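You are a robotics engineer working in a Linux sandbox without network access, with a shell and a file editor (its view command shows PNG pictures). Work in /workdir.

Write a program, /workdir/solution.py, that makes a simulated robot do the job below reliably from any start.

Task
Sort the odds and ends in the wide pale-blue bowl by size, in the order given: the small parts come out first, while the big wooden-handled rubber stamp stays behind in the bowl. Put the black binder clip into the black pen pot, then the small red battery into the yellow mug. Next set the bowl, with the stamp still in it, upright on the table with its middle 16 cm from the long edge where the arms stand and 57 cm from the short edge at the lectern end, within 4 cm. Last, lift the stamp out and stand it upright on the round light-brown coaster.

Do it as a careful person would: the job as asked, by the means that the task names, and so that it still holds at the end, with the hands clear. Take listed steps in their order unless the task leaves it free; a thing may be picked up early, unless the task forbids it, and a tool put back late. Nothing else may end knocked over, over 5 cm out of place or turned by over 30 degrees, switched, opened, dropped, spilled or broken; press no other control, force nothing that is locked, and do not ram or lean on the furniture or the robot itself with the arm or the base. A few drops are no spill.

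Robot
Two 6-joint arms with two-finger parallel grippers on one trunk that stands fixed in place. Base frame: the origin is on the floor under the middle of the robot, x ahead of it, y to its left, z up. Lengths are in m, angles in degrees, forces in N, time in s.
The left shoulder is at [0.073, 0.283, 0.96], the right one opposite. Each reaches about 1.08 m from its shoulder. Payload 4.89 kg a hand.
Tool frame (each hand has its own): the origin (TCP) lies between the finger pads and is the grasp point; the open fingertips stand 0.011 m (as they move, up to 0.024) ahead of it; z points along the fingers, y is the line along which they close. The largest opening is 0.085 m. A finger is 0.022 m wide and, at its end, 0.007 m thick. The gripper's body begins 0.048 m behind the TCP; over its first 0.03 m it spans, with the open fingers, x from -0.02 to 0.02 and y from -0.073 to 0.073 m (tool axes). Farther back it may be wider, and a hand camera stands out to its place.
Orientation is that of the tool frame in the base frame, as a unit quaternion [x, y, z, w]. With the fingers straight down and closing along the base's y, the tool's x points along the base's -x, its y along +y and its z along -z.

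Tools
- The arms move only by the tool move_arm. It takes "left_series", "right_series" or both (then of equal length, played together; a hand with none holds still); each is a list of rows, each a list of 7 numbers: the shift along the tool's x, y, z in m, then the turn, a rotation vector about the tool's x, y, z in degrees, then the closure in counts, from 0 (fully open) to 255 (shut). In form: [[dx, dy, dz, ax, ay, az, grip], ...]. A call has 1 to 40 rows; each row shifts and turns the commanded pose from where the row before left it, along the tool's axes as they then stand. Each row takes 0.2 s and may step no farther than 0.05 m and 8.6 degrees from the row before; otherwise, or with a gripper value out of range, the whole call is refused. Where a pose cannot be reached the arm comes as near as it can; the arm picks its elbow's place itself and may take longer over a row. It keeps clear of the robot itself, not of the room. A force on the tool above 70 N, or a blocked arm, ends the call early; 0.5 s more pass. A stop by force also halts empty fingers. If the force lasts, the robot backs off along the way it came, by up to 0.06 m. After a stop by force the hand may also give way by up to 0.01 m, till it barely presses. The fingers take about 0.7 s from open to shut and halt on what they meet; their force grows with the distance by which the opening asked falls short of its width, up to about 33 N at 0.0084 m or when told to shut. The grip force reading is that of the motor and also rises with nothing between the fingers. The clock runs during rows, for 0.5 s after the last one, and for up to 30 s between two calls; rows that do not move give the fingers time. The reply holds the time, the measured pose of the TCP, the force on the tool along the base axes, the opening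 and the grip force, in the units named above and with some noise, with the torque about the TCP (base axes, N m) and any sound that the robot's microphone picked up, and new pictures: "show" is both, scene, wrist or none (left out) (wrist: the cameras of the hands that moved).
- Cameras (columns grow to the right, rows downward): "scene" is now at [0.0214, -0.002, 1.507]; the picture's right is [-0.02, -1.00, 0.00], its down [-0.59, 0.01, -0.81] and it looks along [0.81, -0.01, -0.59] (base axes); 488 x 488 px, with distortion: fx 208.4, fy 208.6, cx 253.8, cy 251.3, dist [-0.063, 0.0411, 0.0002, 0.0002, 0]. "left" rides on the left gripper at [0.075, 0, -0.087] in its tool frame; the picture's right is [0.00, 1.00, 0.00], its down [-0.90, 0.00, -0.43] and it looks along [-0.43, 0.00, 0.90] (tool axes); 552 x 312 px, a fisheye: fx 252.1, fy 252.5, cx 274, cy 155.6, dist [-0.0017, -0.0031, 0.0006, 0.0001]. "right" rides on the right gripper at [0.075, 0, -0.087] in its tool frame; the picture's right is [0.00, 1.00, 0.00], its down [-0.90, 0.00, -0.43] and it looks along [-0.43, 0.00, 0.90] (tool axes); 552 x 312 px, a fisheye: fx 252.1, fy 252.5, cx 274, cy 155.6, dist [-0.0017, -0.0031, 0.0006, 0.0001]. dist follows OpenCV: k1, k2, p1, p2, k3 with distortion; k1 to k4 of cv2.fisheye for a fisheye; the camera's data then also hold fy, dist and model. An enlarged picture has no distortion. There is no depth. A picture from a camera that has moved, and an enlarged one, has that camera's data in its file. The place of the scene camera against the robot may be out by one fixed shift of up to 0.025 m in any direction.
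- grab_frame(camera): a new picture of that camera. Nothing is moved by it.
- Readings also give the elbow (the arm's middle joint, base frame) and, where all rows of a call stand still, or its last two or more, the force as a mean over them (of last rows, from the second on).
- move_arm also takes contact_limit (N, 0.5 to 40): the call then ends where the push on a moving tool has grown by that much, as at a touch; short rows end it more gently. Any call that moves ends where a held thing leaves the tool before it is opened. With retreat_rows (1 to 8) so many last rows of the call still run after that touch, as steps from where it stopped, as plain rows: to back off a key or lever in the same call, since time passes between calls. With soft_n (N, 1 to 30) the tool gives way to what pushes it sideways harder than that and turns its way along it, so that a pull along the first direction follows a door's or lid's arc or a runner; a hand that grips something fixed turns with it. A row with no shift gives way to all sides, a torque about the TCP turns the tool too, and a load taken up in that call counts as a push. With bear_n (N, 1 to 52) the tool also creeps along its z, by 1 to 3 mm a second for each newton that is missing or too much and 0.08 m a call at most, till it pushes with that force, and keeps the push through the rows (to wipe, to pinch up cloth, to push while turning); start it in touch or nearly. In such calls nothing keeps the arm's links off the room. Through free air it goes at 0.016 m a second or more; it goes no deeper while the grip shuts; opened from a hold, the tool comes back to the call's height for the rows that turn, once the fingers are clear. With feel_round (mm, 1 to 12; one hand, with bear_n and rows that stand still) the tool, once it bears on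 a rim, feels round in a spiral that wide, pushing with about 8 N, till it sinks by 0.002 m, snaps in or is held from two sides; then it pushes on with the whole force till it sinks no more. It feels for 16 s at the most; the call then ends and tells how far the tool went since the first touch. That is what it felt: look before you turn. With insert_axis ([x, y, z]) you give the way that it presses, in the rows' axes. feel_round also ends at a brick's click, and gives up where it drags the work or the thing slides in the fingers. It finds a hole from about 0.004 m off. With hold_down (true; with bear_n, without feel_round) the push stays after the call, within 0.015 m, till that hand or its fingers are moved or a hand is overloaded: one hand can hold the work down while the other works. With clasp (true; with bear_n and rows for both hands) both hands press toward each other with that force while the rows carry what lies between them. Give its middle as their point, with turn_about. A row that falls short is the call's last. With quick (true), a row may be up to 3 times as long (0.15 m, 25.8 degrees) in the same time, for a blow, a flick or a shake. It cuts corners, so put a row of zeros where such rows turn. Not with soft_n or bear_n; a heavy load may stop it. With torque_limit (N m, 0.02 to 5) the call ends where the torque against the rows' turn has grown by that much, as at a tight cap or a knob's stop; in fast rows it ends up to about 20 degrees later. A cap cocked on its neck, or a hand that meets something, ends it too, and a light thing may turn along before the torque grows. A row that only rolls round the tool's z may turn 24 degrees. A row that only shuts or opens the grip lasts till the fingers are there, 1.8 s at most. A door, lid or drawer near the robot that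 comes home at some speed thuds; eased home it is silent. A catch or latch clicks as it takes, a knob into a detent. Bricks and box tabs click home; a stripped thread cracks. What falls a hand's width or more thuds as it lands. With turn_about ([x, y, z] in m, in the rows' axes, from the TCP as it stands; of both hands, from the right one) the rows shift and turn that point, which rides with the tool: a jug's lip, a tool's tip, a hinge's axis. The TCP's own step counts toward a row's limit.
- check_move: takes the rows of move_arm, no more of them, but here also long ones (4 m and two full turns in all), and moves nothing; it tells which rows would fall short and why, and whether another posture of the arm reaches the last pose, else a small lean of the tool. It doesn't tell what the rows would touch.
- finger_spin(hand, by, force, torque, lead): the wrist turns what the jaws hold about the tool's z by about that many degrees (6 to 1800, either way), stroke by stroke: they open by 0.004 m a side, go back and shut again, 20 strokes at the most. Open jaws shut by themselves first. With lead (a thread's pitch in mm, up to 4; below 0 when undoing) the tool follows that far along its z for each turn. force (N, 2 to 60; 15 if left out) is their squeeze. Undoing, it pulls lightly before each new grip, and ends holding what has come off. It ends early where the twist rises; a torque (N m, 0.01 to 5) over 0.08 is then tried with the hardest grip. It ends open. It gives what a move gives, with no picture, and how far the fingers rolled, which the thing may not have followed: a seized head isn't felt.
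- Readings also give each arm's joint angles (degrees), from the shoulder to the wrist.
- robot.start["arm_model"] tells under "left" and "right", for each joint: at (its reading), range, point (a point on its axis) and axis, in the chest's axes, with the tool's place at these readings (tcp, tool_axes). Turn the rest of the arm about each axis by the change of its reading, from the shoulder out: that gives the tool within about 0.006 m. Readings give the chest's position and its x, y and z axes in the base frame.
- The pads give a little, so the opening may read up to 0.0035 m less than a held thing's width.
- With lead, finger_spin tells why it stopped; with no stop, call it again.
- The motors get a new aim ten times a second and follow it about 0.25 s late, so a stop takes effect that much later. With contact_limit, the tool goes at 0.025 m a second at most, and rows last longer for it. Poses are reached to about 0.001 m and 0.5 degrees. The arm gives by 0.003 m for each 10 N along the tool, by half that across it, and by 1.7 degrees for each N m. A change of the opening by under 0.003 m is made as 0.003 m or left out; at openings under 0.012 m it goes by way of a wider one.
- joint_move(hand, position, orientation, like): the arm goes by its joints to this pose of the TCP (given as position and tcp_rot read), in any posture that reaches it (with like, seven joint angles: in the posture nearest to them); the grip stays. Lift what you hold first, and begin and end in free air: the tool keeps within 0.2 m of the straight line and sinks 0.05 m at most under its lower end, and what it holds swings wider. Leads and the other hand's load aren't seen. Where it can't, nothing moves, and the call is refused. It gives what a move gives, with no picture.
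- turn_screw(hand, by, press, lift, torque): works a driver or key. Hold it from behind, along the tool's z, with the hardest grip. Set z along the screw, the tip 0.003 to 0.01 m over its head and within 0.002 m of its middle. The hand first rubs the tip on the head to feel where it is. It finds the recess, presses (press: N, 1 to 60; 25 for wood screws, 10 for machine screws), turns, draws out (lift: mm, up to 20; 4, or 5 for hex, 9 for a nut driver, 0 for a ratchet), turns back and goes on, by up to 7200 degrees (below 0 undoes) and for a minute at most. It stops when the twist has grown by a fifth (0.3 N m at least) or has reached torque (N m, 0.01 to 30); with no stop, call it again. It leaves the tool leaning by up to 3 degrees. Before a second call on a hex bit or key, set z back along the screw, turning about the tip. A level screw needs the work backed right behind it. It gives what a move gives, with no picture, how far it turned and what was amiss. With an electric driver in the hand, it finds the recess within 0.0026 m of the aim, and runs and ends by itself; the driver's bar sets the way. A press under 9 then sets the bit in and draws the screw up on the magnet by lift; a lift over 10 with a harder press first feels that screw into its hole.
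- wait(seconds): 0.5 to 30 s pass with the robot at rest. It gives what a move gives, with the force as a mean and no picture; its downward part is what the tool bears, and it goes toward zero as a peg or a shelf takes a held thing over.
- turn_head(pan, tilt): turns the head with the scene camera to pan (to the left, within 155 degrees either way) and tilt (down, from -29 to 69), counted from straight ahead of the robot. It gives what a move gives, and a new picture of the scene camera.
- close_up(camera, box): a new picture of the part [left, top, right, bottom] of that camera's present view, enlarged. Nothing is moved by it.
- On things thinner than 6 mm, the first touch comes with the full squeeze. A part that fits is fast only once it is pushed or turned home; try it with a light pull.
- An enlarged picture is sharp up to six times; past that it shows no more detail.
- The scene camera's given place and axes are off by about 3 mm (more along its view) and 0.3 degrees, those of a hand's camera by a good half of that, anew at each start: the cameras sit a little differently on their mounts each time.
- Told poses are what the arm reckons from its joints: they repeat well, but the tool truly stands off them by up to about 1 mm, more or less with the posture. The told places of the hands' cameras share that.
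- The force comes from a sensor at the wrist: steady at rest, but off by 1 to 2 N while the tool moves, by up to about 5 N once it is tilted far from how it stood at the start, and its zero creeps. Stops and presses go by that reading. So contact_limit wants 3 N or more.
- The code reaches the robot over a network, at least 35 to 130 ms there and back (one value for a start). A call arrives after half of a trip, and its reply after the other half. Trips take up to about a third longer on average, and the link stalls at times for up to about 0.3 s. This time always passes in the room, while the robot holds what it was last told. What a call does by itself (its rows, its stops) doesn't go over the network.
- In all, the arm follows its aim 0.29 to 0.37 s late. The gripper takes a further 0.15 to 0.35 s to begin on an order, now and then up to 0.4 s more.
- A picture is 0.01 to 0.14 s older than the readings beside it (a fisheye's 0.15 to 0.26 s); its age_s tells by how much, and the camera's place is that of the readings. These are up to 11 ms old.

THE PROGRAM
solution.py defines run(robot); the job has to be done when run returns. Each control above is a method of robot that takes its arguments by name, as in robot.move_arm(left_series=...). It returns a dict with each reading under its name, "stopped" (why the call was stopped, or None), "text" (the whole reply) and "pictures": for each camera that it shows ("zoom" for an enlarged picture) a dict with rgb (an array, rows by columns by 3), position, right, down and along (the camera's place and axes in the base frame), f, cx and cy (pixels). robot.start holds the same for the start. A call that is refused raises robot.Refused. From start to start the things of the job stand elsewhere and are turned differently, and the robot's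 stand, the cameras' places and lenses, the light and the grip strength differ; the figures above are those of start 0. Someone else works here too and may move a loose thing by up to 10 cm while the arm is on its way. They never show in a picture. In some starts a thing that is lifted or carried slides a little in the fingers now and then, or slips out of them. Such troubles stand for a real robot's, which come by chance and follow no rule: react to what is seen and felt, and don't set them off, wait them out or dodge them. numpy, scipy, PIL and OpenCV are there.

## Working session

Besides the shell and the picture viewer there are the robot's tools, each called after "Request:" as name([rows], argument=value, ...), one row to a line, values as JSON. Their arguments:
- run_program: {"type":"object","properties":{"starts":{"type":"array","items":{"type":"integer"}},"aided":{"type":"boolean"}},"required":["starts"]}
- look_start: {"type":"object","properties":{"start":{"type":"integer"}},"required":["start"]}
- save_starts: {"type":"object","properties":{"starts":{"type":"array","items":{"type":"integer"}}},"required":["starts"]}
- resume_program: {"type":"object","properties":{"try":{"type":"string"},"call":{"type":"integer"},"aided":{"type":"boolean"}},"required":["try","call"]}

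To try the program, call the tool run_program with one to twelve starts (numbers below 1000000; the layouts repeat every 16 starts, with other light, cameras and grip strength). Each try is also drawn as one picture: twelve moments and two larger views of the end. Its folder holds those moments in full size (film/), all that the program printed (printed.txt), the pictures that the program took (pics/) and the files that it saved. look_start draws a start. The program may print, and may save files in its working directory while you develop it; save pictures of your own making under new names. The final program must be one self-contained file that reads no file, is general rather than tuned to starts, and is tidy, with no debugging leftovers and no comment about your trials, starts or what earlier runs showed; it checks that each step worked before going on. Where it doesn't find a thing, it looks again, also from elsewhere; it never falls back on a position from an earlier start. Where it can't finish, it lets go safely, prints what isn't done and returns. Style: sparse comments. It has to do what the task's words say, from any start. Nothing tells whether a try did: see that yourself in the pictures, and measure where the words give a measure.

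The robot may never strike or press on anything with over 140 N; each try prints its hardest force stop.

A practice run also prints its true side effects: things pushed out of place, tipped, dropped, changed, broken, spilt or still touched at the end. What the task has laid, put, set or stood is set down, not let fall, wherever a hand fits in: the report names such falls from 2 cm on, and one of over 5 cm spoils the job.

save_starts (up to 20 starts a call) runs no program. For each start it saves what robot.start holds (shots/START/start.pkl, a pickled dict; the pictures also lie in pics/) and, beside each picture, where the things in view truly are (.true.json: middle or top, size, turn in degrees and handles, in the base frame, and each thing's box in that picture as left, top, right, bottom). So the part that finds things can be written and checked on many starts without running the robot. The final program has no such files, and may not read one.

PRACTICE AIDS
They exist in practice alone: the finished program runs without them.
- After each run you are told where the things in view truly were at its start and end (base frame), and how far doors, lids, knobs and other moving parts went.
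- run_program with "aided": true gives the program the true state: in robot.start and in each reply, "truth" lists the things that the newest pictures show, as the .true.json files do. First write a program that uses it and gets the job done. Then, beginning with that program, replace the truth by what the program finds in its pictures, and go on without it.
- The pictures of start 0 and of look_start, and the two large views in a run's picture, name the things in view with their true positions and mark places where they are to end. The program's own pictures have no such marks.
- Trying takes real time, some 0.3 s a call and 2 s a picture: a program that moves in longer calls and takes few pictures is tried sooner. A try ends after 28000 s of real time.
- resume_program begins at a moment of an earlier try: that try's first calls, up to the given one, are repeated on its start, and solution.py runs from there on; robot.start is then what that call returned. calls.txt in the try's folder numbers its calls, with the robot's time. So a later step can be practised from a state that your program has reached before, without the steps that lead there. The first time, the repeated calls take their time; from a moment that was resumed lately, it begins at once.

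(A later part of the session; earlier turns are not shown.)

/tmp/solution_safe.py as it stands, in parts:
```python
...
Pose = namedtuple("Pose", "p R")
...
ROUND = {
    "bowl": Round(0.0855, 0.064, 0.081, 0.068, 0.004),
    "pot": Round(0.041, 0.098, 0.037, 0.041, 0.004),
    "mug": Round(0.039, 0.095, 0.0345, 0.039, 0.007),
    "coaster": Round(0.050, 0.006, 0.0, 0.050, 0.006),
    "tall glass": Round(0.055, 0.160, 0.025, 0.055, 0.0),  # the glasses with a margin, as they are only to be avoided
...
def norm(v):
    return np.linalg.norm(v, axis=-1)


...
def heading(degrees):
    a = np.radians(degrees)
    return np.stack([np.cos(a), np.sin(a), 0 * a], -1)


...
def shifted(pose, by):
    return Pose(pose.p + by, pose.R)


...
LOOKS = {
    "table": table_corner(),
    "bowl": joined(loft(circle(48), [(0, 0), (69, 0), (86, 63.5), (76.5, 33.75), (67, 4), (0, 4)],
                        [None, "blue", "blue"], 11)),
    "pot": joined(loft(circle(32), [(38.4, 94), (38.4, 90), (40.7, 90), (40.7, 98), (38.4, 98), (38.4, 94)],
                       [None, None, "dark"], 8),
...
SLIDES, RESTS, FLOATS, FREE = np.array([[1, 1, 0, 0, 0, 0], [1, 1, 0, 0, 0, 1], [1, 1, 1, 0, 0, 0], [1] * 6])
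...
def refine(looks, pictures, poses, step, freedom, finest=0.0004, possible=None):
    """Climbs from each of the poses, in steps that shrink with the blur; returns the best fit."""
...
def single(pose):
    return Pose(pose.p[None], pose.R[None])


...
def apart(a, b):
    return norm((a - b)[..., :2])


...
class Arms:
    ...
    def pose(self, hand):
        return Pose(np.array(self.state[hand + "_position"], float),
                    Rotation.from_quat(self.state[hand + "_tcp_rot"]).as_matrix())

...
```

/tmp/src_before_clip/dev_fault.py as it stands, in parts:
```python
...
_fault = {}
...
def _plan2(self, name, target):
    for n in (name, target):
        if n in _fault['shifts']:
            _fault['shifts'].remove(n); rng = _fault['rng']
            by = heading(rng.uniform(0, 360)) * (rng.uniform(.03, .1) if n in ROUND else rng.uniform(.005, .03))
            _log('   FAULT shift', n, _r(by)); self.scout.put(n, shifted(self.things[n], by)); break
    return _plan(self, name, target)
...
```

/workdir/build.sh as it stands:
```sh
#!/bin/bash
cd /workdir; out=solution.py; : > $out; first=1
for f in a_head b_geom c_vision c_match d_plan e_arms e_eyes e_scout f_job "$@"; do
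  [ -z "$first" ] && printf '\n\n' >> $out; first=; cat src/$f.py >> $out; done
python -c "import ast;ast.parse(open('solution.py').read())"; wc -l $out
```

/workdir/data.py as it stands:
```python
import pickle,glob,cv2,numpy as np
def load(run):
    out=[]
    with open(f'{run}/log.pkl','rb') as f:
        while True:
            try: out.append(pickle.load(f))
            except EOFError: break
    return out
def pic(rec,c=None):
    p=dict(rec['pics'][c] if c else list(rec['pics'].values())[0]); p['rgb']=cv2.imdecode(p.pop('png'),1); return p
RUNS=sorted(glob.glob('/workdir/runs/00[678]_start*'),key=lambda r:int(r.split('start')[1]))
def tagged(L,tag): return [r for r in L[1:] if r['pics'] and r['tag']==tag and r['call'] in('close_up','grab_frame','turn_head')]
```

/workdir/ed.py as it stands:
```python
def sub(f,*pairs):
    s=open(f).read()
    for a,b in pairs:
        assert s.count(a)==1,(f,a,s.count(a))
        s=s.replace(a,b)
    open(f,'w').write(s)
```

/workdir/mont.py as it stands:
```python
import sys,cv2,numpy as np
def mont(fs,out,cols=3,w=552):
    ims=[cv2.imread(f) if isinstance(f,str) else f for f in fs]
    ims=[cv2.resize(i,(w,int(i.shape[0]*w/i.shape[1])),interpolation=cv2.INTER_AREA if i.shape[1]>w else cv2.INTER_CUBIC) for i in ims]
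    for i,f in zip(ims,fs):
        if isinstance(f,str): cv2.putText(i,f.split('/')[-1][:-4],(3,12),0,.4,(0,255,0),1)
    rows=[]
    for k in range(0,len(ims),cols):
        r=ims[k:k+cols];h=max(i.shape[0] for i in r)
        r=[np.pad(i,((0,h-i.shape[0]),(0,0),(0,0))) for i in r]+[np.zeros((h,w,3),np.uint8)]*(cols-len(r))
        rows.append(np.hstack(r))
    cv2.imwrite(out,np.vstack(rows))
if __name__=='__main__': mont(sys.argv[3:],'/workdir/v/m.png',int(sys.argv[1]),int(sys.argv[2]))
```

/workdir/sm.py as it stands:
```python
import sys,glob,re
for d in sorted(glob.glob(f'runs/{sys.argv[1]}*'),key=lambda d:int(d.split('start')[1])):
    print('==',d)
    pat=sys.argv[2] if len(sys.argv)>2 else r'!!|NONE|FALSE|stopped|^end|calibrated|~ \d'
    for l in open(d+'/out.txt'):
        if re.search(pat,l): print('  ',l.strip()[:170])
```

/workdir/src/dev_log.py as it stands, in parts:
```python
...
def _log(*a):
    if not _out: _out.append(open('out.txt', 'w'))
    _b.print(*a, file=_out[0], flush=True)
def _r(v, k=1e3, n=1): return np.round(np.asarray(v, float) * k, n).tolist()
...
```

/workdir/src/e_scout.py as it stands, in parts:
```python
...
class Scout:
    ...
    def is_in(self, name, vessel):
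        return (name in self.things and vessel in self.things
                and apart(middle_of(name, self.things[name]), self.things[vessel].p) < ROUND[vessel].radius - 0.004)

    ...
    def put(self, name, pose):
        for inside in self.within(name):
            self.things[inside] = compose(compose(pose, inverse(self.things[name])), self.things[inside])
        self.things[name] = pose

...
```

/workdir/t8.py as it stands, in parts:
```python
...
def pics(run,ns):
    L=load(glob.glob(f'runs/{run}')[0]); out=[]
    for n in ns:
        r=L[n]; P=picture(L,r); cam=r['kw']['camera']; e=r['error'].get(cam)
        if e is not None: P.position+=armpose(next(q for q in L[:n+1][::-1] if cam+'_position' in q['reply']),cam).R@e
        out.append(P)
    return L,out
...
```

```bash
cd /workdir; grep -hE 'FALSE' runs/01[4-9]*/out.txt runs/02*/out.txt | awk '{print $2}' | sort | uniq -c; grep -B3 -A1 -E 'unmoved.*FALSE' runs/01[4-7]*/out.txt | cut -c1-150 | head -70
```

```text
      8 insert
     26 unmoved
runs/015_start6/out.txt-123.3 #53 deliver clip
runs/015_start6/out.txt-   ~ truth clip [0.884, 0.332, 0.86] -> [0.914, 0.424, 0.884] 50.0 29 call 54
runs/015_start6/out.txt-126.1 #54 unmoved left
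runs/015_start6/out.txt:    -> unmoved left FALSE cpu 0.1
runs/015_start6/out.txt-126.1 #55 find_round left pot
--
runs/016_start0/out.txt-420.0 #167 take clip
runs/016_start0/out.txt-427.8 #169 unmoved left
runs/016_start0/out.txt-       170 clip ok  0.29 0.81 [0.754, 0.682, 0.763] tilt 101 err [-140.0, 558.0, 19.3]
runs/016_start0/out.txt:    -> unmoved left FALSE cpu 0.1
runs/016_start0/out.txt-   !! take clip Setback 
--
runs/016_start0/out.txt-467.2 #191 take clip
runs/016_start0/out.txt-475.9 #193 unmoved left
runs/016_start0/out.txt-       194 clip ok  0.33 0.82 [0.754, 0.673, 0.771] tilt 93 err [-139.5, 545.3, 27.5]
runs/016_start0/out.txt:    -> unmoved left FALSE cpu 0.1
runs/016_start0/out.txt-   !! take clip Setback 
--
runs/016_start0/out.txt-590.4 #241 take clip
runs/016_start0/out.txt-596.7 #243 unmoved left
runs/016_start0/out.txt-       244 clip ok  0.28 0.77 [0.754, 0.675, 0.763] tilt 101 err [-140.7, 551.1, 19.3]
runs/016_start0/out.txt:    -> unmoved left FALSE cpu 0.1
runs/016_start0/out.txt-   !! take clip Setback 
--
runs/016_start0/out.txt-789.6 #331 take clip
runs/016_start0/out.txt-797.2 #333 unmoved left
runs/016_start0/out.txt-       334 clip ok  0.27 0.82 [0.754, 0.673, 0.763] tilt 101 err [-140.4, 548.5, 19.3]
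runs/016_start0/out.txt:    -> unmoved left FALSE cpu 0.1
runs/016_start0/out.txt-   !! take clip Setback 
```

```bash
cd /workdir; grep -lE 'insert.*FALSE' runs/0*/out.txt; grep -B8 -A12 -E 'insert.*FALSE' runs/01[4-7]*/out.txt runs/02*/out.txt| cut -c1-170 | head -90
```

```text
runs/016_start0/out.txt
runs/016_start0/out.txt-   ~ truth marker cap [0.759, 0.658, 0.863] -> [0.94, 0.172, 0.881] -163.0 98 call 208
runs/016_start0/out.txt-   ~ truth felt marker [0.815, 0.668, 0.861] -> [0.998, 0.172, 0.888] -163.0 98 call 208
runs/016_start0/out.txt-   ~ truth marker cap [0.94, 0.172, 0.881] -> [0.942, 0.173, 0.883] -167.0 98 call 209
runs/016_start0/out.txt-512.3 #209 unmoved left
runs/016_start0/out.txt-512.3 #210 insert 
runs/016_start0/out.txt-   ~ truth marker cap [0.942, 0.173, 0.883] -> [0.943, 0.173, 0.853] -167.0 98 call 211
runs/016_start0/out.txt-   ~ truth felt marker [0.999, 0.173, 0.89] -> [1.0, 0.173, 0.86] -167.0 98 call 211
runs/016_start0/out.txt-   ~ stopped 211 stopped in row 4 (left hand): the force on the tool changed by as much as was asked; the commanded pose now li
runs/016_start0/out.txt:    -> insert  FALSE cpu 0.0
runs/016_start0/out.txt-   ~ truth marker cap [0.943, 0.173, 0.853] -> [0.941, 0.173, 0.884] -167.0 98 call 212
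runs/016_start0/out.txt-   ~ truth felt marker [1.0, 0.173, 0.86] -> [0.999, 0.173, 0.89] -167.0 98 call 212
runs/016_start0/out.txt-516.8 #212 find_round left pot
runs/016_start0/out.txt-   ~ truth marker cap [0.941, 0.173, 0.884] -> [0.901, 0.236, 0.919] 80.0 88 call 213
runs/016_start0/out.txt-   ~ truth felt marker [0.999, 0.173, 0.89] -> [0.872, 0.287, 0.916] 80.0 88 call 213
runs/016_start0/out.txt-       214 pot ok  0.75 0.89 [0.938, 0.172, 0.75]  err [1.6, -1.2]
runs/016_start0/out.txt-   ~ truth marker cap [0.901, 0.236, 0.919] -> [0.942, 0.172, 0.884] -167.0 98 call 215
runs/016_start0/out.txt-   ~ truth felt marker [0.872, 0.287, 0.916] -> [0.999, 0.172, 0.891] -167.0 98 call 215
runs/016_start0/out.txt-527.0 #215 insert 
runs/016_start0/out.txt-   ~ truth marker cap [0.942, 0.172, 0.884] -> [0.942, 0.172, 0.853] -169.0 98 call 216
runs/016_start0/out.txt-   ~ truth felt marker [0.999, 0.172, 0.891] -> [0.999, 0.172, 0.86] -169.0 98 call 216
runs/016_start0/out.txt-   ~ stopped 216 stopped in row 4 (left hand): the force on the tool changed by as much as was asked; the commanded pose now li
runs/016_start0/out.txt:    -> insert  FALSE cpu 0.0
runs/016_start0/out.txt-   ~ truth marker cap [0.942, 0.172, 0.853] -> [0.941, 0.172, 0.884] -169.0 98 call 217
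runs/016_start0/out.txt-   ~ truth felt marker [0.999, 0.172, 0.86] -> [0.998, 0.172, 0.891] -168.0 98 call 217
runs/016_start0/out.txt-531.2 #217 find_round left pot
runs/016_start0/out.txt-   ~ truth marker cap [0.941, 0.172, 0.884] -> [0.901, 0.235, 0.919] 78.0 88 call 218
runs/016_start0/out.txt-   ~ truth felt marker [0.998, 0.172, 0.891] -> [0.872, 0.285, 0.916] 79.0 88 call 218
runs/016_start0/out.txt-       219 pot ok  0.78 0.87 [0.938, 0.172, 0.75]  err [1.5, -1.1]
runs/016_start0/out.txt-   ~ truth marker cap [0.901, 0.235, 0.919] -> [0.941, 0.172, 0.884] -171.0 98 call 220
runs/016_start0/out.txt-   ~ truth felt marker [0.872, 0.285, 0.916] -> [0.998, 0.172, 0.891] -170.0 98 call 220
runs/016_start0/out.txt-541.4 #220 insert 
runs/016_start0/out.txt-   ~ truth marker cap [0.941, 0.172, 0.884] -> [0.941, 0.172, 0.853] -171.0 99 call 221
runs/016_start0/out.txt-   ~ truth felt marker [0.998, 0.172, 0.891] -> [0.999, 0.172, 0.86] -171.0 99 call 221
runs/016_start0/out.txt-   ~ stopped 221 stopped in row 4 (left hand): the force on the tool changed by as much as was asked; the commanded pose now li
runs/016_start0/out.txt:    -> insert  FALSE cpu 0.0
runs/016_start0/out.txt-   ~ truth marker cap [0.941, 0.172, 0.853] -> [0.941, 0.172, 0.884] -168.0 98 call 222
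runs/016_start0/out.txt-   ~ truth felt marker [0.999, 0.172, 0.86] -> [0.998, 0.172, 0.891] -168.0 98 call 222
runs/016_start0/out.txt-545.7 #222 find_round left pot
runs/016_start0/out.txt-   ~ truth marker cap [0.941, 0.172, 0.884] -> [0.901, 0.236, 0.919] 82.0 88 call 223
runs/016_start0/out.txt-   ~ truth felt marker [0.998, 0.172, 0.891] -> [0.873, 0.286, 0.916] 83.0 88 call 223
runs/016_start0/out.txt-       224 pot ok  0.75 0.94 [0.938, 0.172, 0.75]  err [1.6, -1.3]
runs/016_start0/out.txt-   ~ truth marker cap [0.901, 0.236, 0.919] -> [0.941, 0.171, 0.883] -171.0 98 call 225
runs/016_start0/out.txt-   ~ truth felt marker [0.873, 0.286, 0.916] -> [0.998, 0.171, 0.891] -170.0 98 call 225
runs/016_start0/out.txt-555.9 #225 insert 
runs/016_start0/out.txt-   ~ truth marker cap [0.941, 0.171, 0.883] -> [0.942, 0.172, 0.853] -171.0 99 call 226
runs/016_start0/out.txt-   ~ truth felt marker [0.998, 0.171, 0.891] -> [0.999, 0.172, 0.86] -171.0 99 call 226
runs/016_start0/out.txt-   ~ stopped 226 stopped in row 4 (left hand): the force on the tool changed by as much as was asked; the commanded pose now li
runs/016_start0/out.txt:    -> insert  FALSE cpu 0.0
runs/016_start0/out.txt-   ~ truth marker cap [0.942, 0.172, 0.853] -> [0.941, 0.172, 0.884] -168.0 98 call 227
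runs/016_start0/out.txt-   ~ truth felt marker [0.999, 0.172, 0.86] -> [0.999, 0.172, 0.891] -167.0 98 call 227
runs/016_start0/out.txt-560.1 #227 find_round left pot
runs/016_start0/out.txt-   ~ truth marker cap [0.941, 0.172, 0.884] -> [0.901, 0.235, 0.919] 83.0 88 call 228
runs/016_start0/out.txt-   ~ truth felt marker [0.999, 0.172, 0.891] -> [0.872, 0.285, 0.916] 84.0 88 call 228
runs/016_start0/out.txt-       229 pot ok  0.77 0.87 [0.937, 0.172, 0.75]  err [1.4, -1.2]
runs/016_start0/out.txt-565.2 #229 back_off 
runs/016_start0/out.txt-   ~ truth marker cap [0.901, 0.235, 0.919] -> [0.752, 0.676, 0.789] -81.0 90 call 230
runs/016_start0/out.txt-   ~ truth felt marker [0.872, 0.285, 0.916] -> [0.809, 0.686, 0.788] -80.0 90 call 230
runs/016_start0/out.txt-   ~ truth marker cap [0.752, 0.676, 0.789] -> [0.755, 0.678, 0.79] -83.0 91 call 231
runs/016_start0/out.txt-   ~ truth felt marker [0.809, 0.686, 0.788] -> [0.812, 0.688, 0.79] -83.0 91 call 231
runs/016_start0/out.txt-573.6 #231 set_down 
--
runs/016_start0/out.txt-624.2 #256 deliver clip
runs/016_start0/out.txt-   ~ truth marker cap [0.753, 0.695, 0.863] -> [0.936, 0.173, 0.883] -143.0 97 call 257
runs/016_start0/out.txt-   ~ truth felt marker [0.81, 0.703, 0.861] -> [0.98, 0.137, 0.89] -143.0 97 call 257
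runs/016_start0/out.txt-631.3 #257 unmoved left
runs/016_start0/out.txt-631.3 #258 insert 
runs/016_start0/out.txt-   ~ truth marker cap [0.936, 0.173, 0.883] -> [0.937, 0.173, 0.852] -144.0 98 call 259
runs/016_start0/out.txt-   ~ truth felt marker [0.98, 0.137, 0.89] -> [0.981, 0.137, 0.859] -144.0 98 call 259
runs/016_start0/out.txt-   ~ stopped 259 stopped in row 4 (left hand): the force on the tool changed by as much as was asked; the commanded pose now li
runs/016_start0/out.txt:    -> insert  FALSE cpu 0.0
runs/016_start0/out.txt-   ~ truth marker cap [0.937, 0.173, 0.852] -> [0.936, 0.173, 0.883] -143.0 98 call 260
runs/016_start0/out.txt-   ~ truth felt marker [0.981, 0.137, 0.859] -> [0.98, 0.136, 0.89] -143.0 98 call 260
runs/016_start0/out.txt-635.8 #260 find_round left pot
runs/016_start0/out.txt-   ~ truth marker cap [0.936, 0.173, 0.883] -> [0.885, 0.129, 0.92] 133.0 88 call 261
runs/016_start0/out.txt-   ~ truth felt marker [0.98, 0.136, 0.89] -> [0.841, 0.091, 0.917] 133.0 88 call 261
runs/016_start0/out.txt-       262 pot ok  0.72 0.92 [0.938, 0.173, 0.75]  err [2.0, -0.2]
runs/016_start0/out.txt-   ~ truth marker cap [0.885, 0.129, 0.92] -> [0.936, 0.174, 0.883] -143.0 98 call 263
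runs/016_start0/out.txt-   ~ truth felt marker [0.841, 0.091, 0.917] -> [0.981, 0.138, 0.889] -143.0 97 call 263
runs/016_start0/out.txt-644.7 #263 insert 
runs/016_start0/out.txt-   ~ truth marker cap [0.936, 0.174, 0.883] -> [0.937, 0.174, 0.852] -143.0 98 call 264
runs/016_start0/out.txt-   ~ truth felt marker [0.981, 0.138, 0.889] -> [0.981, 0.137, 0.859] -143.0 98 call 264
runs/016_start0/out.txt-   ~ stopped 264 stopped in row 4 (left hand): the force on the tool changed by as much as was asked; the commanded pose now li
runs/016_start0/out.txt:    -> insert  FALSE cpu 0.0
runs/016_start0/out.txt-   ~ truth marker cap [0.937, 0.174, 0.852] -> [0.936, 0.174, 0.883] -144.0 98 call 265
runs/016_start0/out.txt-   ~ truth felt marker [0.981, 0.137, 0.859] -> [0.981, 0.138, 0.89] -144.0 98 call 265
runs/016_start0/out.txt-648.9 #265 find_round left pot
runs/016_start0/out.txt-   ~ truth marker cap [0.936, 0.174, 0.883] -> [0.886, 0.13, 0.919] 134.0 88 call 266
runs/016_start0/out.txt-   ~ truth felt marker [0.981, 0.138, 0.89] -> [0.842, 0.092, 0.916] 134.0 88 call 266
runs/016_start0/out.txt-       267 pot ok  0.73 0.92 [0.938, 0.173, 0.75]  err [1.7, -0.1]
runs/016_start0/out.txt-   ~ truth marker cap [0.886, 0.13, 0.919] -> [0.937, 0.174, 0.883] -143.0 98 call 268
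```

```bash
cd /workdir; ./build.sh dev_log
```

```text
1757 solution.py
```

Request:
run_program(starts=[34,35,36,37,38,39,40,41,42,43,44,45], aided=true)

```text
start 34: the program ran to its end; ended at 261 s after 109 calls; force stops 0; side effects: none; picture: runs/023_start34/film.png
truly, at the start (base frame, m): binder clip middle [0.8, 0.088, 0.762], turned -1.0 degrees; pen pot middle [0.968, 0.235, 0.799], turned -48.0 degrees; rechargeable cell middle [0.791, 0.034, 0.761], turned 0.0 degrees; mug middle [0.644, -0.323, 0.797], turned -44.0 degrees; rinsing bowl middle [0.8, 0.05, 0.783], turned 0.0 degrees; meeting table top [0.89, -0.192, 0.75], turned 0.0 degrees; rubber stamp middle [0.831, 0.045, 0.792], turned 0.0 degrees; coaster middle [0.97, 0.101, 0.753], turned 71.0 degrees; water glass middle [0.66, 0.48, 0.81], turned 0.0 degrees
truly, at the end (base frame, m): binder clip middle [0.962, 0.243, 0.762], turned 34.0 degrees; pen pot middle [0.966, 0.235, 0.799], turned -47.0 degrees; rechargeable cell middle [0.623, -0.303, 0.764], turned -31.0 degrees; mug middle [0.644, -0.324, 0.797], turned -44.0 degrees; rinsing bowl middle [0.696, 0.258, 0.783], turned -5.0 degrees; meeting table top [0.89, -0.192, 0.75], turned 0.0 degrees; rubber stamp middle [0.97, 0.1, 0.794], turned 0.0 degrees; coaster middle [0.97, 0.101, 0.753], turned 71.0 degrees; water glass middle [0.66, 0.48, 0.81], turned 0.0 degrees; agenda middle [0.66, 0.632, 0.75], its own corners [[0.562, 0.549, 0.751], [0.771, 0.567, 0.75], [0.758, 0.715, 0.75], [0.549, 0.697, 0.75]], 100% lying open
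truly, parts that move: phone stopwatch key slides from 0 (shut) to 1 (open) mm: -0 at the start, -0 to -0 on the way, -0 at the end; speech length dial turns from 0 (shut) to 180 (open) degrees: 0 at the start, 0 to 0 on the way, 0 at the end; start and stop key slides from 0 (shut) to 2 (open) mm: -0 at the start, -0 to -0 on the way, -0 at the end; timer power switch slides from 0 (shut) to 12 (open) mm: 0 at the start, 0 to 0 on the way, 0 at the end; reset key slides from 0 (shut) to 2 (open) mm: -0 at the start, -0 to -0 on the way, -0 at the end
All done.

start 35: the program ran to its end; ended at 244 s after 106 calls; force stops 0; side effects: none; picture: runs/023_start35/film.png
truly, at the start (base frame, m): binder clip middle [0.75, 0.138, 0.762], turned -1.0 degrees; pen pot middle [0.837, 0.418, 0.799], turned 93.0 degrees; rechargeable cell middle [0.741, 0.084, 0.761], turned 0.0 degrees; mug middle [0.669, -0.093, 0.797], turned -98.0 degrees; rinsing bowl middle [0.75, 0.1, 0.783], turned 0.0 degrees; meeting table top [0.84, -0.143, 0.75], turned 0.0 degrees; rubber stamp middle [0.781, 0.095, 0.792], turned 0.0 degrees; coaster middle [0.931, 0.188, 0.753], turned -173.0 degrees; water glass middle [0.61, 0.53, 0.81], turned 0.0 degrees; tall glass middle [0.83, -0.15, 0.825], turned 0.0 degrees
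truly, at the end (base frame, m): binder clip middle [0.835, 0.425, 0.762], turned 12.0 degrees; pen pot middle [0.837, 0.418, 0.799], turned 93.0 degrees; rechargeable cell middle [0.672, -0.079, 0.764], turned -28.0 degrees; mug middle [0.669, -0.093, 0.797], turned -98.0 degrees; rinsing bowl middle [0.641, 0.312, 0.783], turned 0.0 degrees; meeting table top [0.84, -0.143, 0.75], turned 0.0 degrees; rubber stamp middle [0.931, 0.188, 0.794], turned -2.0 degrees; coaster middle [0.931, 0.188, 0.753], turned -173.0 degrees; water glass middle [0.61, 0.53, 0.81], turned 0.0 degrees; bell plunger middle [0.6, -0.75, 0.809], slid to -0.0 (shut 0.0, open 0.006); agenda middle [0.61, 0.682, 0.75], its own corners [[0.512, 0.599, 0.751], [0.721, 0.617, 0.75], [0.708, 0.765, 0.75], [0.499, 0.747, 0.75]], 100% lying open
truly, parts that move: bell plunger slides from 0 (shut) to 6 (open) mm: -0 at the start, -0 to -0 on the way, -0 at the end; phone stopwatch key slides from 0 (shut) to 1 (open) mm: -0 at the start, -0 to -0 on the way, -0 at the end; speech length dial turns from 0 (shut) to 180 (open) degrees: 0 at the start, 0 to 0 on the way, 0 at the end; start and stop key slides from 0 (shut) to 2 (open) mm: -0 at the start, -0 to -0 on the way, -0 at the end; reset key slides from 0 (shut) to 2 (open) mm: -0 at the start, -0 to -0 on the way, -0 at the end
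All done.

start 36: the program ran to its end; ended at 255 s after 104 calls; force stops 0; side effects: none; picture: runs/023_start36/film.png
truly, at the start (base frame, m): binder clip middle [0.8, 0.088, 0.762], turned -1.0 degrees; pen pot middle [0.857, 0.442, 0.799], turned -100.0 degrees; rechargeable cell middle [0.791, 0.034, 0.761], turned 0.0 degrees; mug middle [0.643, -0.114, 0.797], turned -145.0 degrees; rinsing bowl middle [0.8, 0.05, 0.783], turned 0.0 degrees; meeting table top [0.89, -0.192, 0.75], turned 0.0 degrees; rubber stamp middle [0.831, 0.045, 0.792], turned 0.0 degrees; coaster middle [0.99, 0.055, 0.753], turned 0.0 degrees; water glass middle [0.66, 0.48, 0.81], turned 0.0 degrees; tall glass middle [0.88, -0.2, 0.825], turned 0.0 degrees
truly, at the end (base frame, m): binder clip middle [0.856, 0.448, 0.762], turned 36.0 degrees; pen pot middle [0.858, 0.443, 0.799], turned -101.0 degrees; rechargeable cell middle [0.656, -0.111, 0.764], turned 28.0 degrees; mug middle [0.643, -0.114, 0.797], turned -145.0 degrees; rinsing bowl middle [0.696, 0.26, 0.783], turned -4.0 degrees; meeting table top [0.89, -0.192, 0.75], turned 0.0 degrees; rubber stamp middle [0.991, 0.056, 0.794], turned 0.0 degrees; coaster middle [0.99, 0.055, 0.753], turned 0.0 degrees; water glass middle [0.66, 0.48, 0.81], turned 0.0 degrees; agenda middle [0.66, 0.632, 0.75], its own corners [[0.562, 0.549, 0.751], [0.771, 0.567, 0.75], [0.758, 0.715, 0.75], [0.549, 0.697, 0.75]], 100% lying open
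truly, parts that move: phone stopwatch key slides from 0 (shut) to 1 (open) mm: -0 at the start, -0 to -0 on the way, -0 at the end; speech length dial turns from 0 (shut) to 180 (open) degrees: 0 at the start, 0 to 0 on the way, 0 at the end; start and stop key slides from 0 (shut) to 2 (open) mm: -0 at the start, -0 to -0 on the way, -0 at the end; timer power switch slides from 0 (shut) to 12 (open) mm: 0 at the start, 0 to 0 on the way, 0 at the end; reset key slides from 0 (shut) to 2 (open) mm: -0 at the start, -0 to -0 on the way, -0 at the end
All done.

start 37: the program ran to its end; ended at 278 s after 120 calls; force stops 0; side effects: none; picture: runs/023_start37/film.png
truly, at the start (base frame, m): binder clip middle [0.75, 0.138, 0.762], turned -1.0 degrees; pen pot middle [0.852, 0.378, 0.799], turned -176.0 degrees; rechargeable cell middle [0.741, 0.084, 0.761], turned 0.0 degrees; mug middle [0.535, -0.025, 0.797], turned 114.0 degrees; rinsing bowl middle [0.75, 0.1, 0.783], turned 0.0 degrees; meeting table top [0.84, -0.143, 0.75], turned 0.0 degrees; rubber stamp middle [0.781, 0.095, 0.792], turned 0.0 degrees; coaster middle [0.938, 0.244, 0.753], turned -81.0 degrees; water glass middle [0.61, 0.53, 0.81], turned 0.0 degrees; sugar sachet middle [0.765, 0.625, 0.752], turned -35.0 degrees; agenda middle [0.61, 0.682, 0.75], its own corners [[0.512, 0.599, 0.751], [0.721, 0.617, 0.75], [0.708, 0.765, 0.75], [0.499, 0.747, 0.75]], 100% lying open
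truly, at the end (base frame, m): binder clip middle [0.851, 0.381, 0.762], turned -2.0 degrees; pen pot middle [0.85, 0.378, 0.799], turned -176.0 degrees; rechargeable cell middle [0.535, -0.043, 0.764], turned -34.0 degrees; mug middle [0.535, -0.025, 0.797], turned 114.0 degrees; rinsing bowl middle [0.643, 0.306, 0.783], turned -4.0 degrees; meeting table top [0.84, -0.143, 0.75], turned 0.0 degrees; rubber stamp middle [0.939, 0.245, 0.794], turned 0.0 degrees; coaster middle [0.938, 0.244, 0.753], turned -81.0 degrees; water glass middle [0.61, 0.53, 0.81], turned 0.0 degrees; bell plunger middle [0.6, -0.75, 0.809], slid to -0.0 (shut 0.0, open 0.006); agenda middle [0.61, 0.682, 0.75], its own corners [[0.512, 0.599, 0.751], [0.721, 0.617, 0.75], [0.708, 0.765, 0.75], [0.499, 0.747, 0.75]], 100% lying open
truly, parts that move: bell plunger slides from 0 (shut) to 6 (open) mm: -0 at the start, -0 to -0 on the way, -0 at the end; phone stopwatch key slides from 0 (shut) to 1 (open) mm: -0 at the start, -0 to -0 on the way, -0 at the end; speech length dial turns from 0 (shut) to 180 (open) degrees: 0 at the start, 0 to 0 on the way, 0 at the end; start and stop key slides from 0 (shut) to 2 (open) mm: -0 at the start, -0 to -0 on the way, -0 at the end; timer power switch slides from 0 (shut) to 12 (open) mm: 0 at the start, 0 to 0 on the way, 0 at the end; reset key slides from 0 (shut) to 2 (open) mm: -0 at the start, -0 to -0 on the way, -0 at the end; orange microphone switch slides from 0 (shut) to 10 (open) mm: -0 at the start, -0 to -0 on the way, -0 at the end
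All done.

start 38: the program ran to its end; ended at 261 s after 105 calls; force stops 0; side effects: none; picture: runs/023_start38/film.png
truly, at the start (base frame, m): binder clip middle [0.85, 0.088, 0.762], turned -1.0 degrees; pen pot middle [0.92, 0.419, 0.799], turned 22.0 degrees; mug middle [0.634, -0.315, 0.797], turned -11.0 degrees; rinsing bowl middle [0.85, 0.05, 0.783], turned 0.0 degrees; meeting table top [0.94, -0.192, 0.75], turned 0.0 degrees; rubber stamp middle [0.881, 0.045, 0.792], turned 0.0 degrees; coaster middle [1.021, 0.105, 0.753], turned -41.0 degrees; water glass middle [0.71, 0.48, 0.81], turned 0.0 degrees
truly, at the end (base frame, m): binder clip middle [0.918, 0.423, 0.762], turned 30.0 degrees; pen pot middle [0.92, 0.419, 0.799], turned 22.0 degrees; mug middle [0.633, -0.315, 0.797], turned -11.0 degrees; rinsing bowl middle [0.739, 0.266, 0.783], turned -2.0 degrees; meeting table top [0.94, -0.192, 0.75], turned 0.0 degrees; rubber stamp middle [1.022, 0.105, 0.794], turned 20.0 degrees; coaster middle [1.021, 0.105, 0.753], turned -41.0 degrees; water glass middle [0.71, 0.48, 0.81], turned 0.0 degrees
truly, parts that move: phone stopwatch key slides from 0 (shut) to 1 (open) mm: -0 at the start, -0 to -0 on the way, -0 at the end; speech length dial turns from 0 (shut) to 180 (open) degrees: 0 at the start, 0 to 0 on the way, 0 at the end; reset key slides from 0 (shut) to 2 (open) mm: -0 at the start, -0 to -0 on the way, -0 at the end; timer power switch slides from 0 (shut) to 12 (open) mm: 0 at the start, 0 to 0 on the way, 0 at the end; start and stop key slides from 0 (shut) to 2 (open) mm: -0 at the start, -0 to -0 on the way, -0 at the end
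All done.

start 39: the program ran to its end; ended at 247 s after 106 calls; force stops 0; side effects: none; picture: runs/023_start39/film.png
truly, at the start (base frame, m): binder clip middle [0.8, 0.138, 0.762], turned -1.0 degrees; pen pot middle [0.82, 0.5, 0.799], turned -177.0 degrees; rechargeable cell middle [0.791, 0.084, 0.761], turned 0.0 degrees; mug middle [0.646, -0.073, 0.797], turned 50.0 degrees; rinsing bowl middle [0.8, 0.1, 0.783], turned 0.0 degrees; meeting table top [0.89, -0.143, 0.75], turned 0.0 degrees; rubber stamp middle [0.831, 0.095, 0.792], turned 0.0 degrees; coaster middle [0.991, 0.202, 0.753], turned -88.0 degrees; water glass middle [0.66, 0.53, 0.81], turned 0.0 degrees
truly, at the end (base frame, m): binder clip middle [0.815, 0.506, 0.762], turned 36.0 degrees; pen pot middle [0.821, 0.5, 0.799], turned -177.0 degrees; rechargeable cell middle [0.635, -0.092, 0.764], turned -29.0 degrees; mug middle [0.646, -0.073, 0.797], turned 50.0 degrees; rinsing bowl middle [0.688, 0.315, 0.783], turned 2.0 degrees; meeting table top [0.89, -0.143, 0.75], turned 0.0 degrees; rubber stamp middle [0.992, 0.2, 0.794], turned 0.0 degrees; coaster middle [0.991, 0.202, 0.753], turned -88.0 degrees; water glass middle [0.66, 0.53, 0.81], turned 0.0 degrees
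truly, parts that move: bell plunger slides from 0 (shut) to 6 (open) mm: -0 at the start, -0 to -0 on the way, -0 at the end; phone stopwatch key slides from 0 (shut) to 1 (open) mm: -0 at the start, -0 to -0 on the way, -0 at the end; speech length dial turns from 0 (shut) to 180 (open) degrees: 0 at the start, 0 to 0 on the way, 0 at the end; start and stop key slides from 0 (shut) to 2 (open) mm: -0 at the start, -0 to -0 on the way, -0 at the end; timer power switch slides from 0 (shut) to 12 (open) mm: 0 at the start, 0 to 0 on the way, 0 at the end; reset key slides from 0 (shut) to 2 (open) mm: -0 at the start, -0 to -0 on the way, -0 at the end
All done.

start 40: the program ran to its end; ended at 253 s after 107 calls; force stops 0; side effects: none; picture: runs/023_start40/film.png
truly, at the start (base frame, m): binder clip middle [0.85, 0.138, 0.762], turned -1.0 degrees; pen pot middle [0.933, 0.262, 0.799], turned 176.0 degrees; rechargeable cell middle [0.841, 0.084, 0.761], turned 0.0 degrees; mug middle [0.749, -0.347, 0.797], turned -110.0 degrees; rinsing bowl middle [0.85, 0.1, 0.783], turned 0.0 degrees; meeting table top [0.94, -0.143, 0.75], turned 0.0 degrees; rubber stamp middle [0.881, 0.095, 0.792], turned 0.0 degrees; coaster middle [1.04, 0.105, 0.753], turned 0.0 degrees
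truly, at the end (base frame, m): binder clip middle [0.932, 0.268, 0.762], turned 29.0 degrees; pen pot middle [0.933, 0.262, 0.799], turned 176.0 degrees; rechargeable cell middle [0.76, -0.329, 0.764], turned -30.0 degrees; mug middle [0.749, -0.347, 0.797], turned -109.0 degrees; rinsing bowl middle [0.734, 0.312, 0.783], turned 3.0 degrees; meeting table top [0.94, -0.143, 0.75], turned 0.0 degrees; rubber stamp middle [1.04, 0.102, 0.794], turned 20.0 degrees; coaster middle [1.04, 0.105, 0.753], turned 0.0 degrees; water glass middle [0.71, 0.53, 0.81], turned 0.0 degrees
truly, parts that move: phone stopwatch key slides from 0 (shut) to 1 (open) mm: -0 at the start, -0 to -0 on the way, -0 at the end; speech length dial turns from 0 (shut) to 180 (open) degrees: 0 at the start, 0 to 0 on the way, 0 at the end; start and stop key slides from 0 (shut) to 2 (open) mm: -0 at the start, -0 to -0 on the way, -0 at the end; timer power switch slides from 0 (shut) to 12 (open) mm: 0 at the start, 0 to 0 on the way, 0 at the end; bell plunger slides from 0 (shut) to 6 (open) mm: -0 at the start, -0 to -0 on the way, -0 at the end
All done.

start 41: the program ran to its end; ended at 255 s after 103 calls; force stops 0; side effects: none; picture: runs/023_start41/film.png
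truly, at the start (base frame, m): binder clip middle [0.85, 0.038, 0.762], turned -1.0 degrees; pen pot middle [0.952, 0.395, 0.799], turned -69.0 degrees; rechargeable cell middle [0.841, -0.016, 0.761], turned 0.0 degrees; mug middle [0.745, -0.168, 0.797], turned 115.0 degrees; rinsing bowl middle [0.85, 0.0, 0.783], turned 0.0 degrees; meeting table top [0.94, -0.243, 0.75], turned 0.0 degrees; rubber stamp middle [0.881, -0.005, 0.792], turned 0.0 degrees; coaster middle [0.94, 0.157, 0.753], turned 8.0 degrees; water glass middle [0.71, 0.43, 0.81], turned 0.0 degrees
truly, at the end (base frame, m): binder clip middle [0.943, 0.398, 0.762], turned 29.0 degrees; pen pot middle [0.951, 0.395, 0.799], turned -69.0 degrees; mug middle [0.744, -0.168, 0.797], turned 115.0 degrees; rinsing bowl middle [0.734, 0.211, 0.783], turned -3.0 degrees; meeting table top [0.94, -0.243, 0.75], turned 0.0 degrees; rubber stamp middle [0.94, 0.155, 0.794], turned -30.0 degrees; coaster middle [0.94, 0.157, 0.753], turned 8.0 degrees; water glass middle [0.71, 0.43, 0.81], turned 0.0 degrees
truly, parts that move: phone stopwatch key slides from 0 (shut) to 1 (open) mm: -0 at the start, -0 to -0 on the way, -0 at the end; speech length dial turns from 0 (shut) to 180 (open) degrees: 0 at the start, 0 to 0 on the way, 0 at the end; start and stop key slides from 0 (shut) to 2 (open) mm: -0 at the start, -0 to -0 on the way, -0 at the end; timer power switch slides from 0 (shut) to 12 (open) mm: 0 at the start, 0 to 0 on the way, 0 at the end
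All done.

start 42: the program ran to its end; ended at 271 s after 118 calls; force stops 0; side effects: none; picture: runs/023_start42/film.png
truly, at the start (base frame, m): binder clip middle [0.8, 0.088, 0.762], turned -1.0 degrees; pen pot middle [0.871, 0.413, 0.799], turned -19.0 degrees; rechargeable cell middle [0.791, 0.034, 0.761], turned 0.0 degrees; mug middle [0.654, -0.33, 0.797], turned 77.0 degrees; rinsing bowl middle [0.8, 0.05, 0.783], turned 0.0 degrees; meeting table top [0.89, -0.192, 0.75], turned 0.0 degrees; rubber stamp middle [0.831, 0.045, 0.792], turned 0.0 degrees; coaster middle [0.966, 0.086, 0.753], turned 0.0 degrees; water glass middle [0.66, 0.48, 0.81], turned 0.0 degrees
truly, at the end (base frame, m): binder clip middle [0.864, 0.408, 0.762], turned 81.0 degrees; pen pot middle [0.871, 0.412, 0.799], turned -19.0 degrees; rechargeable cell middle [0.643, -0.347, 0.764], turned -30.0 degrees; mug middle [0.654, -0.33, 0.797], turned 77.0 degrees; rinsing bowl middle [0.694, 0.26, 0.783], turned -4.0 degrees; meeting table top [0.89, -0.192, 0.75], turned 0.0 degrees; rubber stamp middle [0.965, 0.083, 0.794], turned -31.0 degrees; coaster middle [0.966, 0.086, 0.753], turned 0.0 degrees; water glass middle [0.66, 0.48, 0.81], turned 0.0 degrees; agenda middle [0.66, 0.632, 0.75], its own corners [[0.562, 0.549, 0.751], [0.771, 0.567, 0.75], [0.758, 0.715, 0.75], [0.549, 0.697, 0.75]], 100% lying open
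truly, parts that move: phone stopwatch key slides from 0 (shut) to 1 (open) mm: -0 at the start, -0 to -0 on the way, -0 at the end; speech length dial turns from 0 (shut) to 180 (open) degrees: 0 at the start, 0 to 0 on the way, 0 at the end; start and stop key slides from 0 (shut) to 2 (open) mm: -0 at the start, -0 to -0 on the way, -0 at the end; reset key slides from 0 (shut) to 2 (open) mm: -0 at the start, -0 to -0 on the way, -0 at the end; timer power switch slides from 0 (shut) to 12 (open) mm: 0 at the start, 0 to 0 on the way, 0 at the end
All done.

start 43: the program ran to its end; ended at 253 s after 103 calls; force stops 0; side effects: none; picture: runs/023_start43/film.png
truly, at the start (base frame, m): binder clip middle [0.8, 0.088, 0.762], turned -1.0 degrees; pen pot middle [0.864, 0.421, 0.799], turned -22.0 degrees; rechargeable cell middle [0.791, 0.034, 0.761], turned 0.0 degrees; mug middle [0.672, -0.12, 0.797], turned -11.0 degrees; rinsing bowl middle [0.8, 0.05, 0.783], turned 0.0 degrees; meeting table top [0.89, -0.192, 0.75], turned 0.0 degrees; rubber stamp middle [0.831, 0.045, 0.792], turned 0.0 degrees; coaster middle [0.987, 0.114, 0.753], turned 163.0 degrees; water glass middle [0.66, 0.48, 0.81], turned 0.0 degrees
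truly, at the end (base frame, m): binder clip middle [0.868, 0.425, 0.762], turned 23.0 degrees; pen pot middle [0.864, 0.421, 0.799], turned -22.0 degrees; mug middle [0.672, -0.121, 0.797], turned -11.0 degrees; rinsing bowl middle [0.698, 0.264, 0.783], turned -4.0 degrees; meeting table top [0.89, -0.192, 0.75], turned 0.0 degrees; rubber stamp middle [0.986, 0.112, 0.794], turned -4.0 degrees; coaster middle [0.987, 0.114, 0.753], turned 163.0 degrees; water glass middle [0.66, 0.48, 0.81], turned 0.0 degrees; agenda middle [0.66, 0.632, 0.75], its own corners [[0.562, 0.549, 0.751], [0.771, 0.567, 0.75], [0.758, 0.715, 0.75], [0.549, 0.697, 0.75]], 100% lying open
truly, parts that move: phone stopwatch key slides from 0 (shut) to 1 (open) mm: -0 at the start, -0 to -0 on the way, -0 at the end; speech length dial turns from 0 (shut) to 180 (open) degrees: 0 at the start, 0 to 0 on the way, 0 at the end; start and stop key slides from 0 (shut) to 2 (open) mm: -0 at the start, -0 to -0 on the way, -0 at the end; reset key slides from 0 (shut) to 2 (open) mm: -0 at the start, -0 to -0 on the way, -0 at the end
All done.

start 44: the program ran to its end; ended at 256 s after 109 calls; force stops 0; side effects: none; picture: runs/023_start44/film.png
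truly, at the start (base frame, m): binder clip middle [0.8, 0.088, 0.762], turned -1.0 degrees; pen pot middle [0.846, 0.479, 0.799], turned 35.0 degrees; rechargeable cell middle [0.791, 0.034, 0.761], turned 0.0 degrees; mug middle [0.743, -0.118, 0.797], turned 120.0 degrees; rinsing bowl middle [0.8, 0.05, 0.783], turned 0.0 degrees; meeting table top [0.89, -0.192, 0.75], turned 0.0 degrees; rubber stamp middle [0.831, 0.045, 0.792], turned 0.0 degrees; coaster middle [0.982, 0.14, 0.753], turned -126.0 degrees; tall glass middle [0.88, -0.2, 0.825], turned 0.0 degrees; water glass middle [0.66, 0.48, 0.81], turned 0.0 degrees
truly, at the end (base frame, m): binder clip middle [0.845, 0.488, 0.762], turned 46.0 degrees; pen pot middle [0.847, 0.48, 0.799], turned 35.0 degrees; mug middle [0.743, -0.118, 0.797], turned 120.0 degrees; rinsing bowl middle [0.689, 0.267, 0.783], turned 1.0 degrees; meeting table top [0.89, -0.192, 0.75], turned 0.0 degrees; rubber stamp middle [0.982, 0.141, 0.794], turned -29.0 degrees; coaster middle [0.982, 0.14, 0.753], turned -126.0 degrees; water glass middle [0.66, 0.48, 0.81], turned 0.0 degrees; agenda middle [0.66, 0.632, 0.75], its own corners [[0.562, 0.549, 0.751], [0.771, 0.567, 0.75], [0.758, 0.715, 0.75], [0.549, 0.697, 0.75]], 100% lying open
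truly, parts that move: phone stopwatch key slides from 0 (shut) to 1 (open) mm: -0 at the start, -0 to -0 on the way, -0 at the end; speech length dial turns from 0 (shut) to 180 (open) degrees: 0 at the start, 0 to 0 on the way, 0 at the end; start and stop key slides from 0 (shut) to 2 (open) mm: -0 at the start, -0 to -0 on the way, -0 at the end; reset key slides from 0 (shut) to 2 (open) mm: -0 at the start, -0 to -0 on the way, -0 at the end
All done.

start 45: the program ran to its end; ended at 252 s after 105 calls; force stops 0; side effects: none; picture: runs/023_start45/film.png
truly, at the start (base frame, m): binder clip middle [0.8, 0.088, 0.762], turned -1.0 degrees; pen pot middle [0.891, 0.395, 0.799], turned -112.0 degrees; rechargeable cell middle [0.791, 0.034, 0.761], turned 0.0 degrees; mug middle [0.732, -0.161, 0.797], turned 18.0 degrees; rinsing bowl middle [0.8, 0.05, 0.783], turned 0.0 degrees; meeting table top [0.89, -0.192, 0.75], turned 0.0 degrees; rubber stamp middle [0.831, 0.045, 0.792], turned 0.0 degrees; coaster middle [0.987, 0.168, 0.753], turned -97.0 degrees; water glass middle [0.66, 0.48, 0.81], turned 0.0 degrees
truly, at the end (base frame, m): binder clip middle [0.884, 0.397, 0.762], turned 29.0 degrees; pen pot middle [0.888, 0.393, 0.799], turned -112.0 degrees; rechargeable cell middle [0.719, -0.168, 0.764], turned -29.0 degrees; mug middle [0.732, -0.162, 0.797], turned 18.0 degrees; rinsing bowl middle [0.692, 0.257, 0.783], turned -4.0 degrees; meeting table top [0.89, -0.192, 0.75], turned 0.0 degrees; rubber stamp middle [0.988, 0.168, 0.794], turned 1.0 degrees; coaster middle [0.987, 0.168, 0.753], turned -97.0 degrees; water glass middle [0.66, 0.48, 0.81], turned 0.0 degrees; agenda middle [0.66,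 0.632, 0.75], its own corners [[0.562, 0.549, 0.751], [0.771, 0.567, 0.75], [0.758, 0.715, 0.75], [0.549, 0.697, 0.75]], 100% lying open
truly, parts that move: phone stopwatch key slides from 0 (shut) to 1 (open) mm: -0 at the start, -0 to -0 on the way, -0 at the end; speech length dial turns from 0 (shut) to 180 (open) degrees: 0 at the start, 0 to 0 on the way, 0 at the end; start and stop key slides from 0 (shut) to 2 (open) mm: -0 at the start, -0 to -0 on the way, -0 at the end; reset key slides from 0 (shut) to 2 (open) mm: -0 at the start, -0 to -0 on the way, -0 at the end; timer power switch slides from 0 (shut) to 12 (open) mm: 0 at the start, 0 to 0 on the way, 0 at the end
All done.
```

```bash
cd /workdir; python sm.py 023 '!!|NONE|FALSE|left the tool|~ \d|fell|stopped.*insert|drag' | cut -c1-140; cat > t36.py <<'E'
from vis import *
import sys
for d in sorted(glob.glob(f'runs/{sys.argv[1]}*')):
    L=load(d); out=[]
    for a,b in zip(L,L[1:]):
        for n in ('pot','mug','bowl','coaster','glass'):
            if n in a['truth'] and n in b['truth']:
                m=np.subtract(b['truth'][n]['centre'],a['truth'][n]['centre'])
                if norm(m)>.0012 and not (n=='bowl' and ('bowl' in b['tag'] or b['tag'].startswith('set_down'))): out.append('%s %s#%d%s %s'%(n,b['tag'].strip(),b['n'],'S' if b['reply'].get('stopped') else '',np.round(m*1e3).astype(int).tolist()))
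    print(d[5:],'; '.join(out))
E
python t36.py 023
```

```text
== runs/023_start34
== runs/023_start35
== runs/023_start36
== runs/023_start37
   ~ stopped 91 stopped in row 11 (left hand): the held thing left the tool; the commanded pose is now the measured one
   !! deliver stamp Lost
   220.8 #91 fell stamp
== runs/023_start38
== runs/023_start39
== runs/023_start40
== runs/023_start41
== runs/023_start42
   ~ stopped 25 stopped in row 12 (left hand): the held thing left the tool; the commanded pose is now the measured one
   ~ 25 heard: thud
   !! deliver clip Lost
   62.9 #25 fell clip
== runs/023_start43
== runs/023_start44
   ~ 31 heard: thud
== runs/023_start45
023_start34 pot insert#31 [-2, 0, 0]
023_start35 bowl take stamp#88 [0, 2, 0]
023_start36 pot insert#28 [1, 1, 0]
023_start37 pot insert#29 [-2, 0, 0]
023_start38 
023_start39 
023_start40 
023_start41 bowl take stamp#86 [1, -1, 0]
023_start42 
023_start43 
023_start44 pot insert#31 [1, 1, 0]
023_start45 pot insert#28 [-3, -2, 0]
```

```bash
cd /workdir; export OMP_NUM_THREADS=1; cat > t37.py <<'E'
from t8 import *
import sys
for d in sorted(glob.glob(f'runs/{sys.argv[1]}*')):
    L=load(d); out=[]
    for r in L[1:-1]:
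        if r['call']=='close_up' and r['tag'].startswith('unmoved') and L[r['n']-1]['tag'].startswith('deliver'):
            name={'clip':'pot','battery':'mug','stamp':'coaster'}.get(L[r['n']-1]['tag'].split()[1])
            _,(P,)=pics(d[5:],[r['n']]); pose=Pose(*r['things'][name]); t=r['truth'][name]; c=np.array(t['centre'])
            if name=='mug': c=c-.0185*heading(t['yaw'])
            f=refine(LOOKS[name],[P],single(pose),.004,SLIDES)
            out.append('%s %.1f>%.1f (%.2f)'%(name,1e3*apart(pose.p,c),1e3*apart(f.pose.p,c),f.outline))
    print(d[5:],'; '.join(out),flush=True)
E
python t37.py 023
```

```text
023_start34 pot 2.2>0.9 (0.48); mug 2.1>3.3 (0.42); coaster 2.0>0.3 (0.67)
023_start35 pot 1.9>1.8 (0.52); mug 1.2>1.8 (0.44); coaster 0.9>1.9 (0.62)
023_start36 pot 2.1>1.3 (0.60); mug 2.0>3.0 (0.46); coaster 2.1>1.9 (0.54)
023_start37 pot 4.0>2.2 (0.53); mug 2.7>1.9 (0.34); coaster 1.5>2.2 (0.61)
023_start38 pot 1.2>1.8 (0.56); mug 2.9>1.7 (0.24); coaster 0.7>1.9 (0.63)
023_start39 pot 1.0>1.4 (0.58); mug 2.7>2.8 (0.37); coaster 3.6>1.4 (0.64)
023_start40 pot 1.9>0.9 (0.48); mug 1.0>2.6 (0.42); coaster 1.9>1.4 (0.57)
023_start41 pot 2.6>2.0 (0.50); mug 3.3>3.4 (0.38); coaster 2.3>2.9 (0.65)
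023_start42 pot 1.4>2.2 (0.65); mug 1.8>2.3 (0.45); coaster 2.0>1.8 (0.61)
023_start43 pot 0.8>1.1 (0.58); mug 1.9>2.9 (0.43); coaster 2.1>0.7 (0.69)
023_start44 pot 3.1>3.0 (0.47); mug 1.3>1.5 (0.51); coaster 1.9>3.1 (0.60)
023_start45 pot 4.1>1.9 (0.57); mug 1.3>2.1 (0.36); coaster 1.6>2.8 (0.67)
```

```bash
cd /workdir; sed -i "1s/.*/_DROPS = []; _SHIFTS = ['pot', 'mug', 'coaster', 'bowl', 'clip', 'battery', 'stamp']; _SALT = 2/" src/dev_fault.py; cat > /tmp/e.py <<'E'
from ed import sub
sub('src/dev_fault.py',
 ("""    for n in (name, target):
        if n in _fault['shifts']:""","""    for n in (name, target):
        if n in _fault['shifts'] and (n == target or _fault['rng'].uniform() < 2):"""),
 ("self.scout.put(n, shifted(self.things[n], by)); break","self.scout.put(n if n in ROUND or rng.uniform() < .5 else 'bowl', shifted(self.things[n], by) if n in ROUND else None); break") if False else ("_log('   FAULT shift', n, _r(by)); self.scout.put(n, shifted(self.things[n], by)); break",
  "n = n if n in ROUND or rng.uniform() < .5 or not self.scout.is_in(n, 'bowl') else 'bowl'; by = by * (3 if n == 'bowl' and name != 'bowl' else 1)\n            _log('   FAULT shift', n, _r(by)); self.scout.put(n, shifted(self.things[n], by)); break"))
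E
PYTHONPATH=. python /tmp/e.py; ./build.sh dev_log dev_fault
```

```text
1788 solution.py
```

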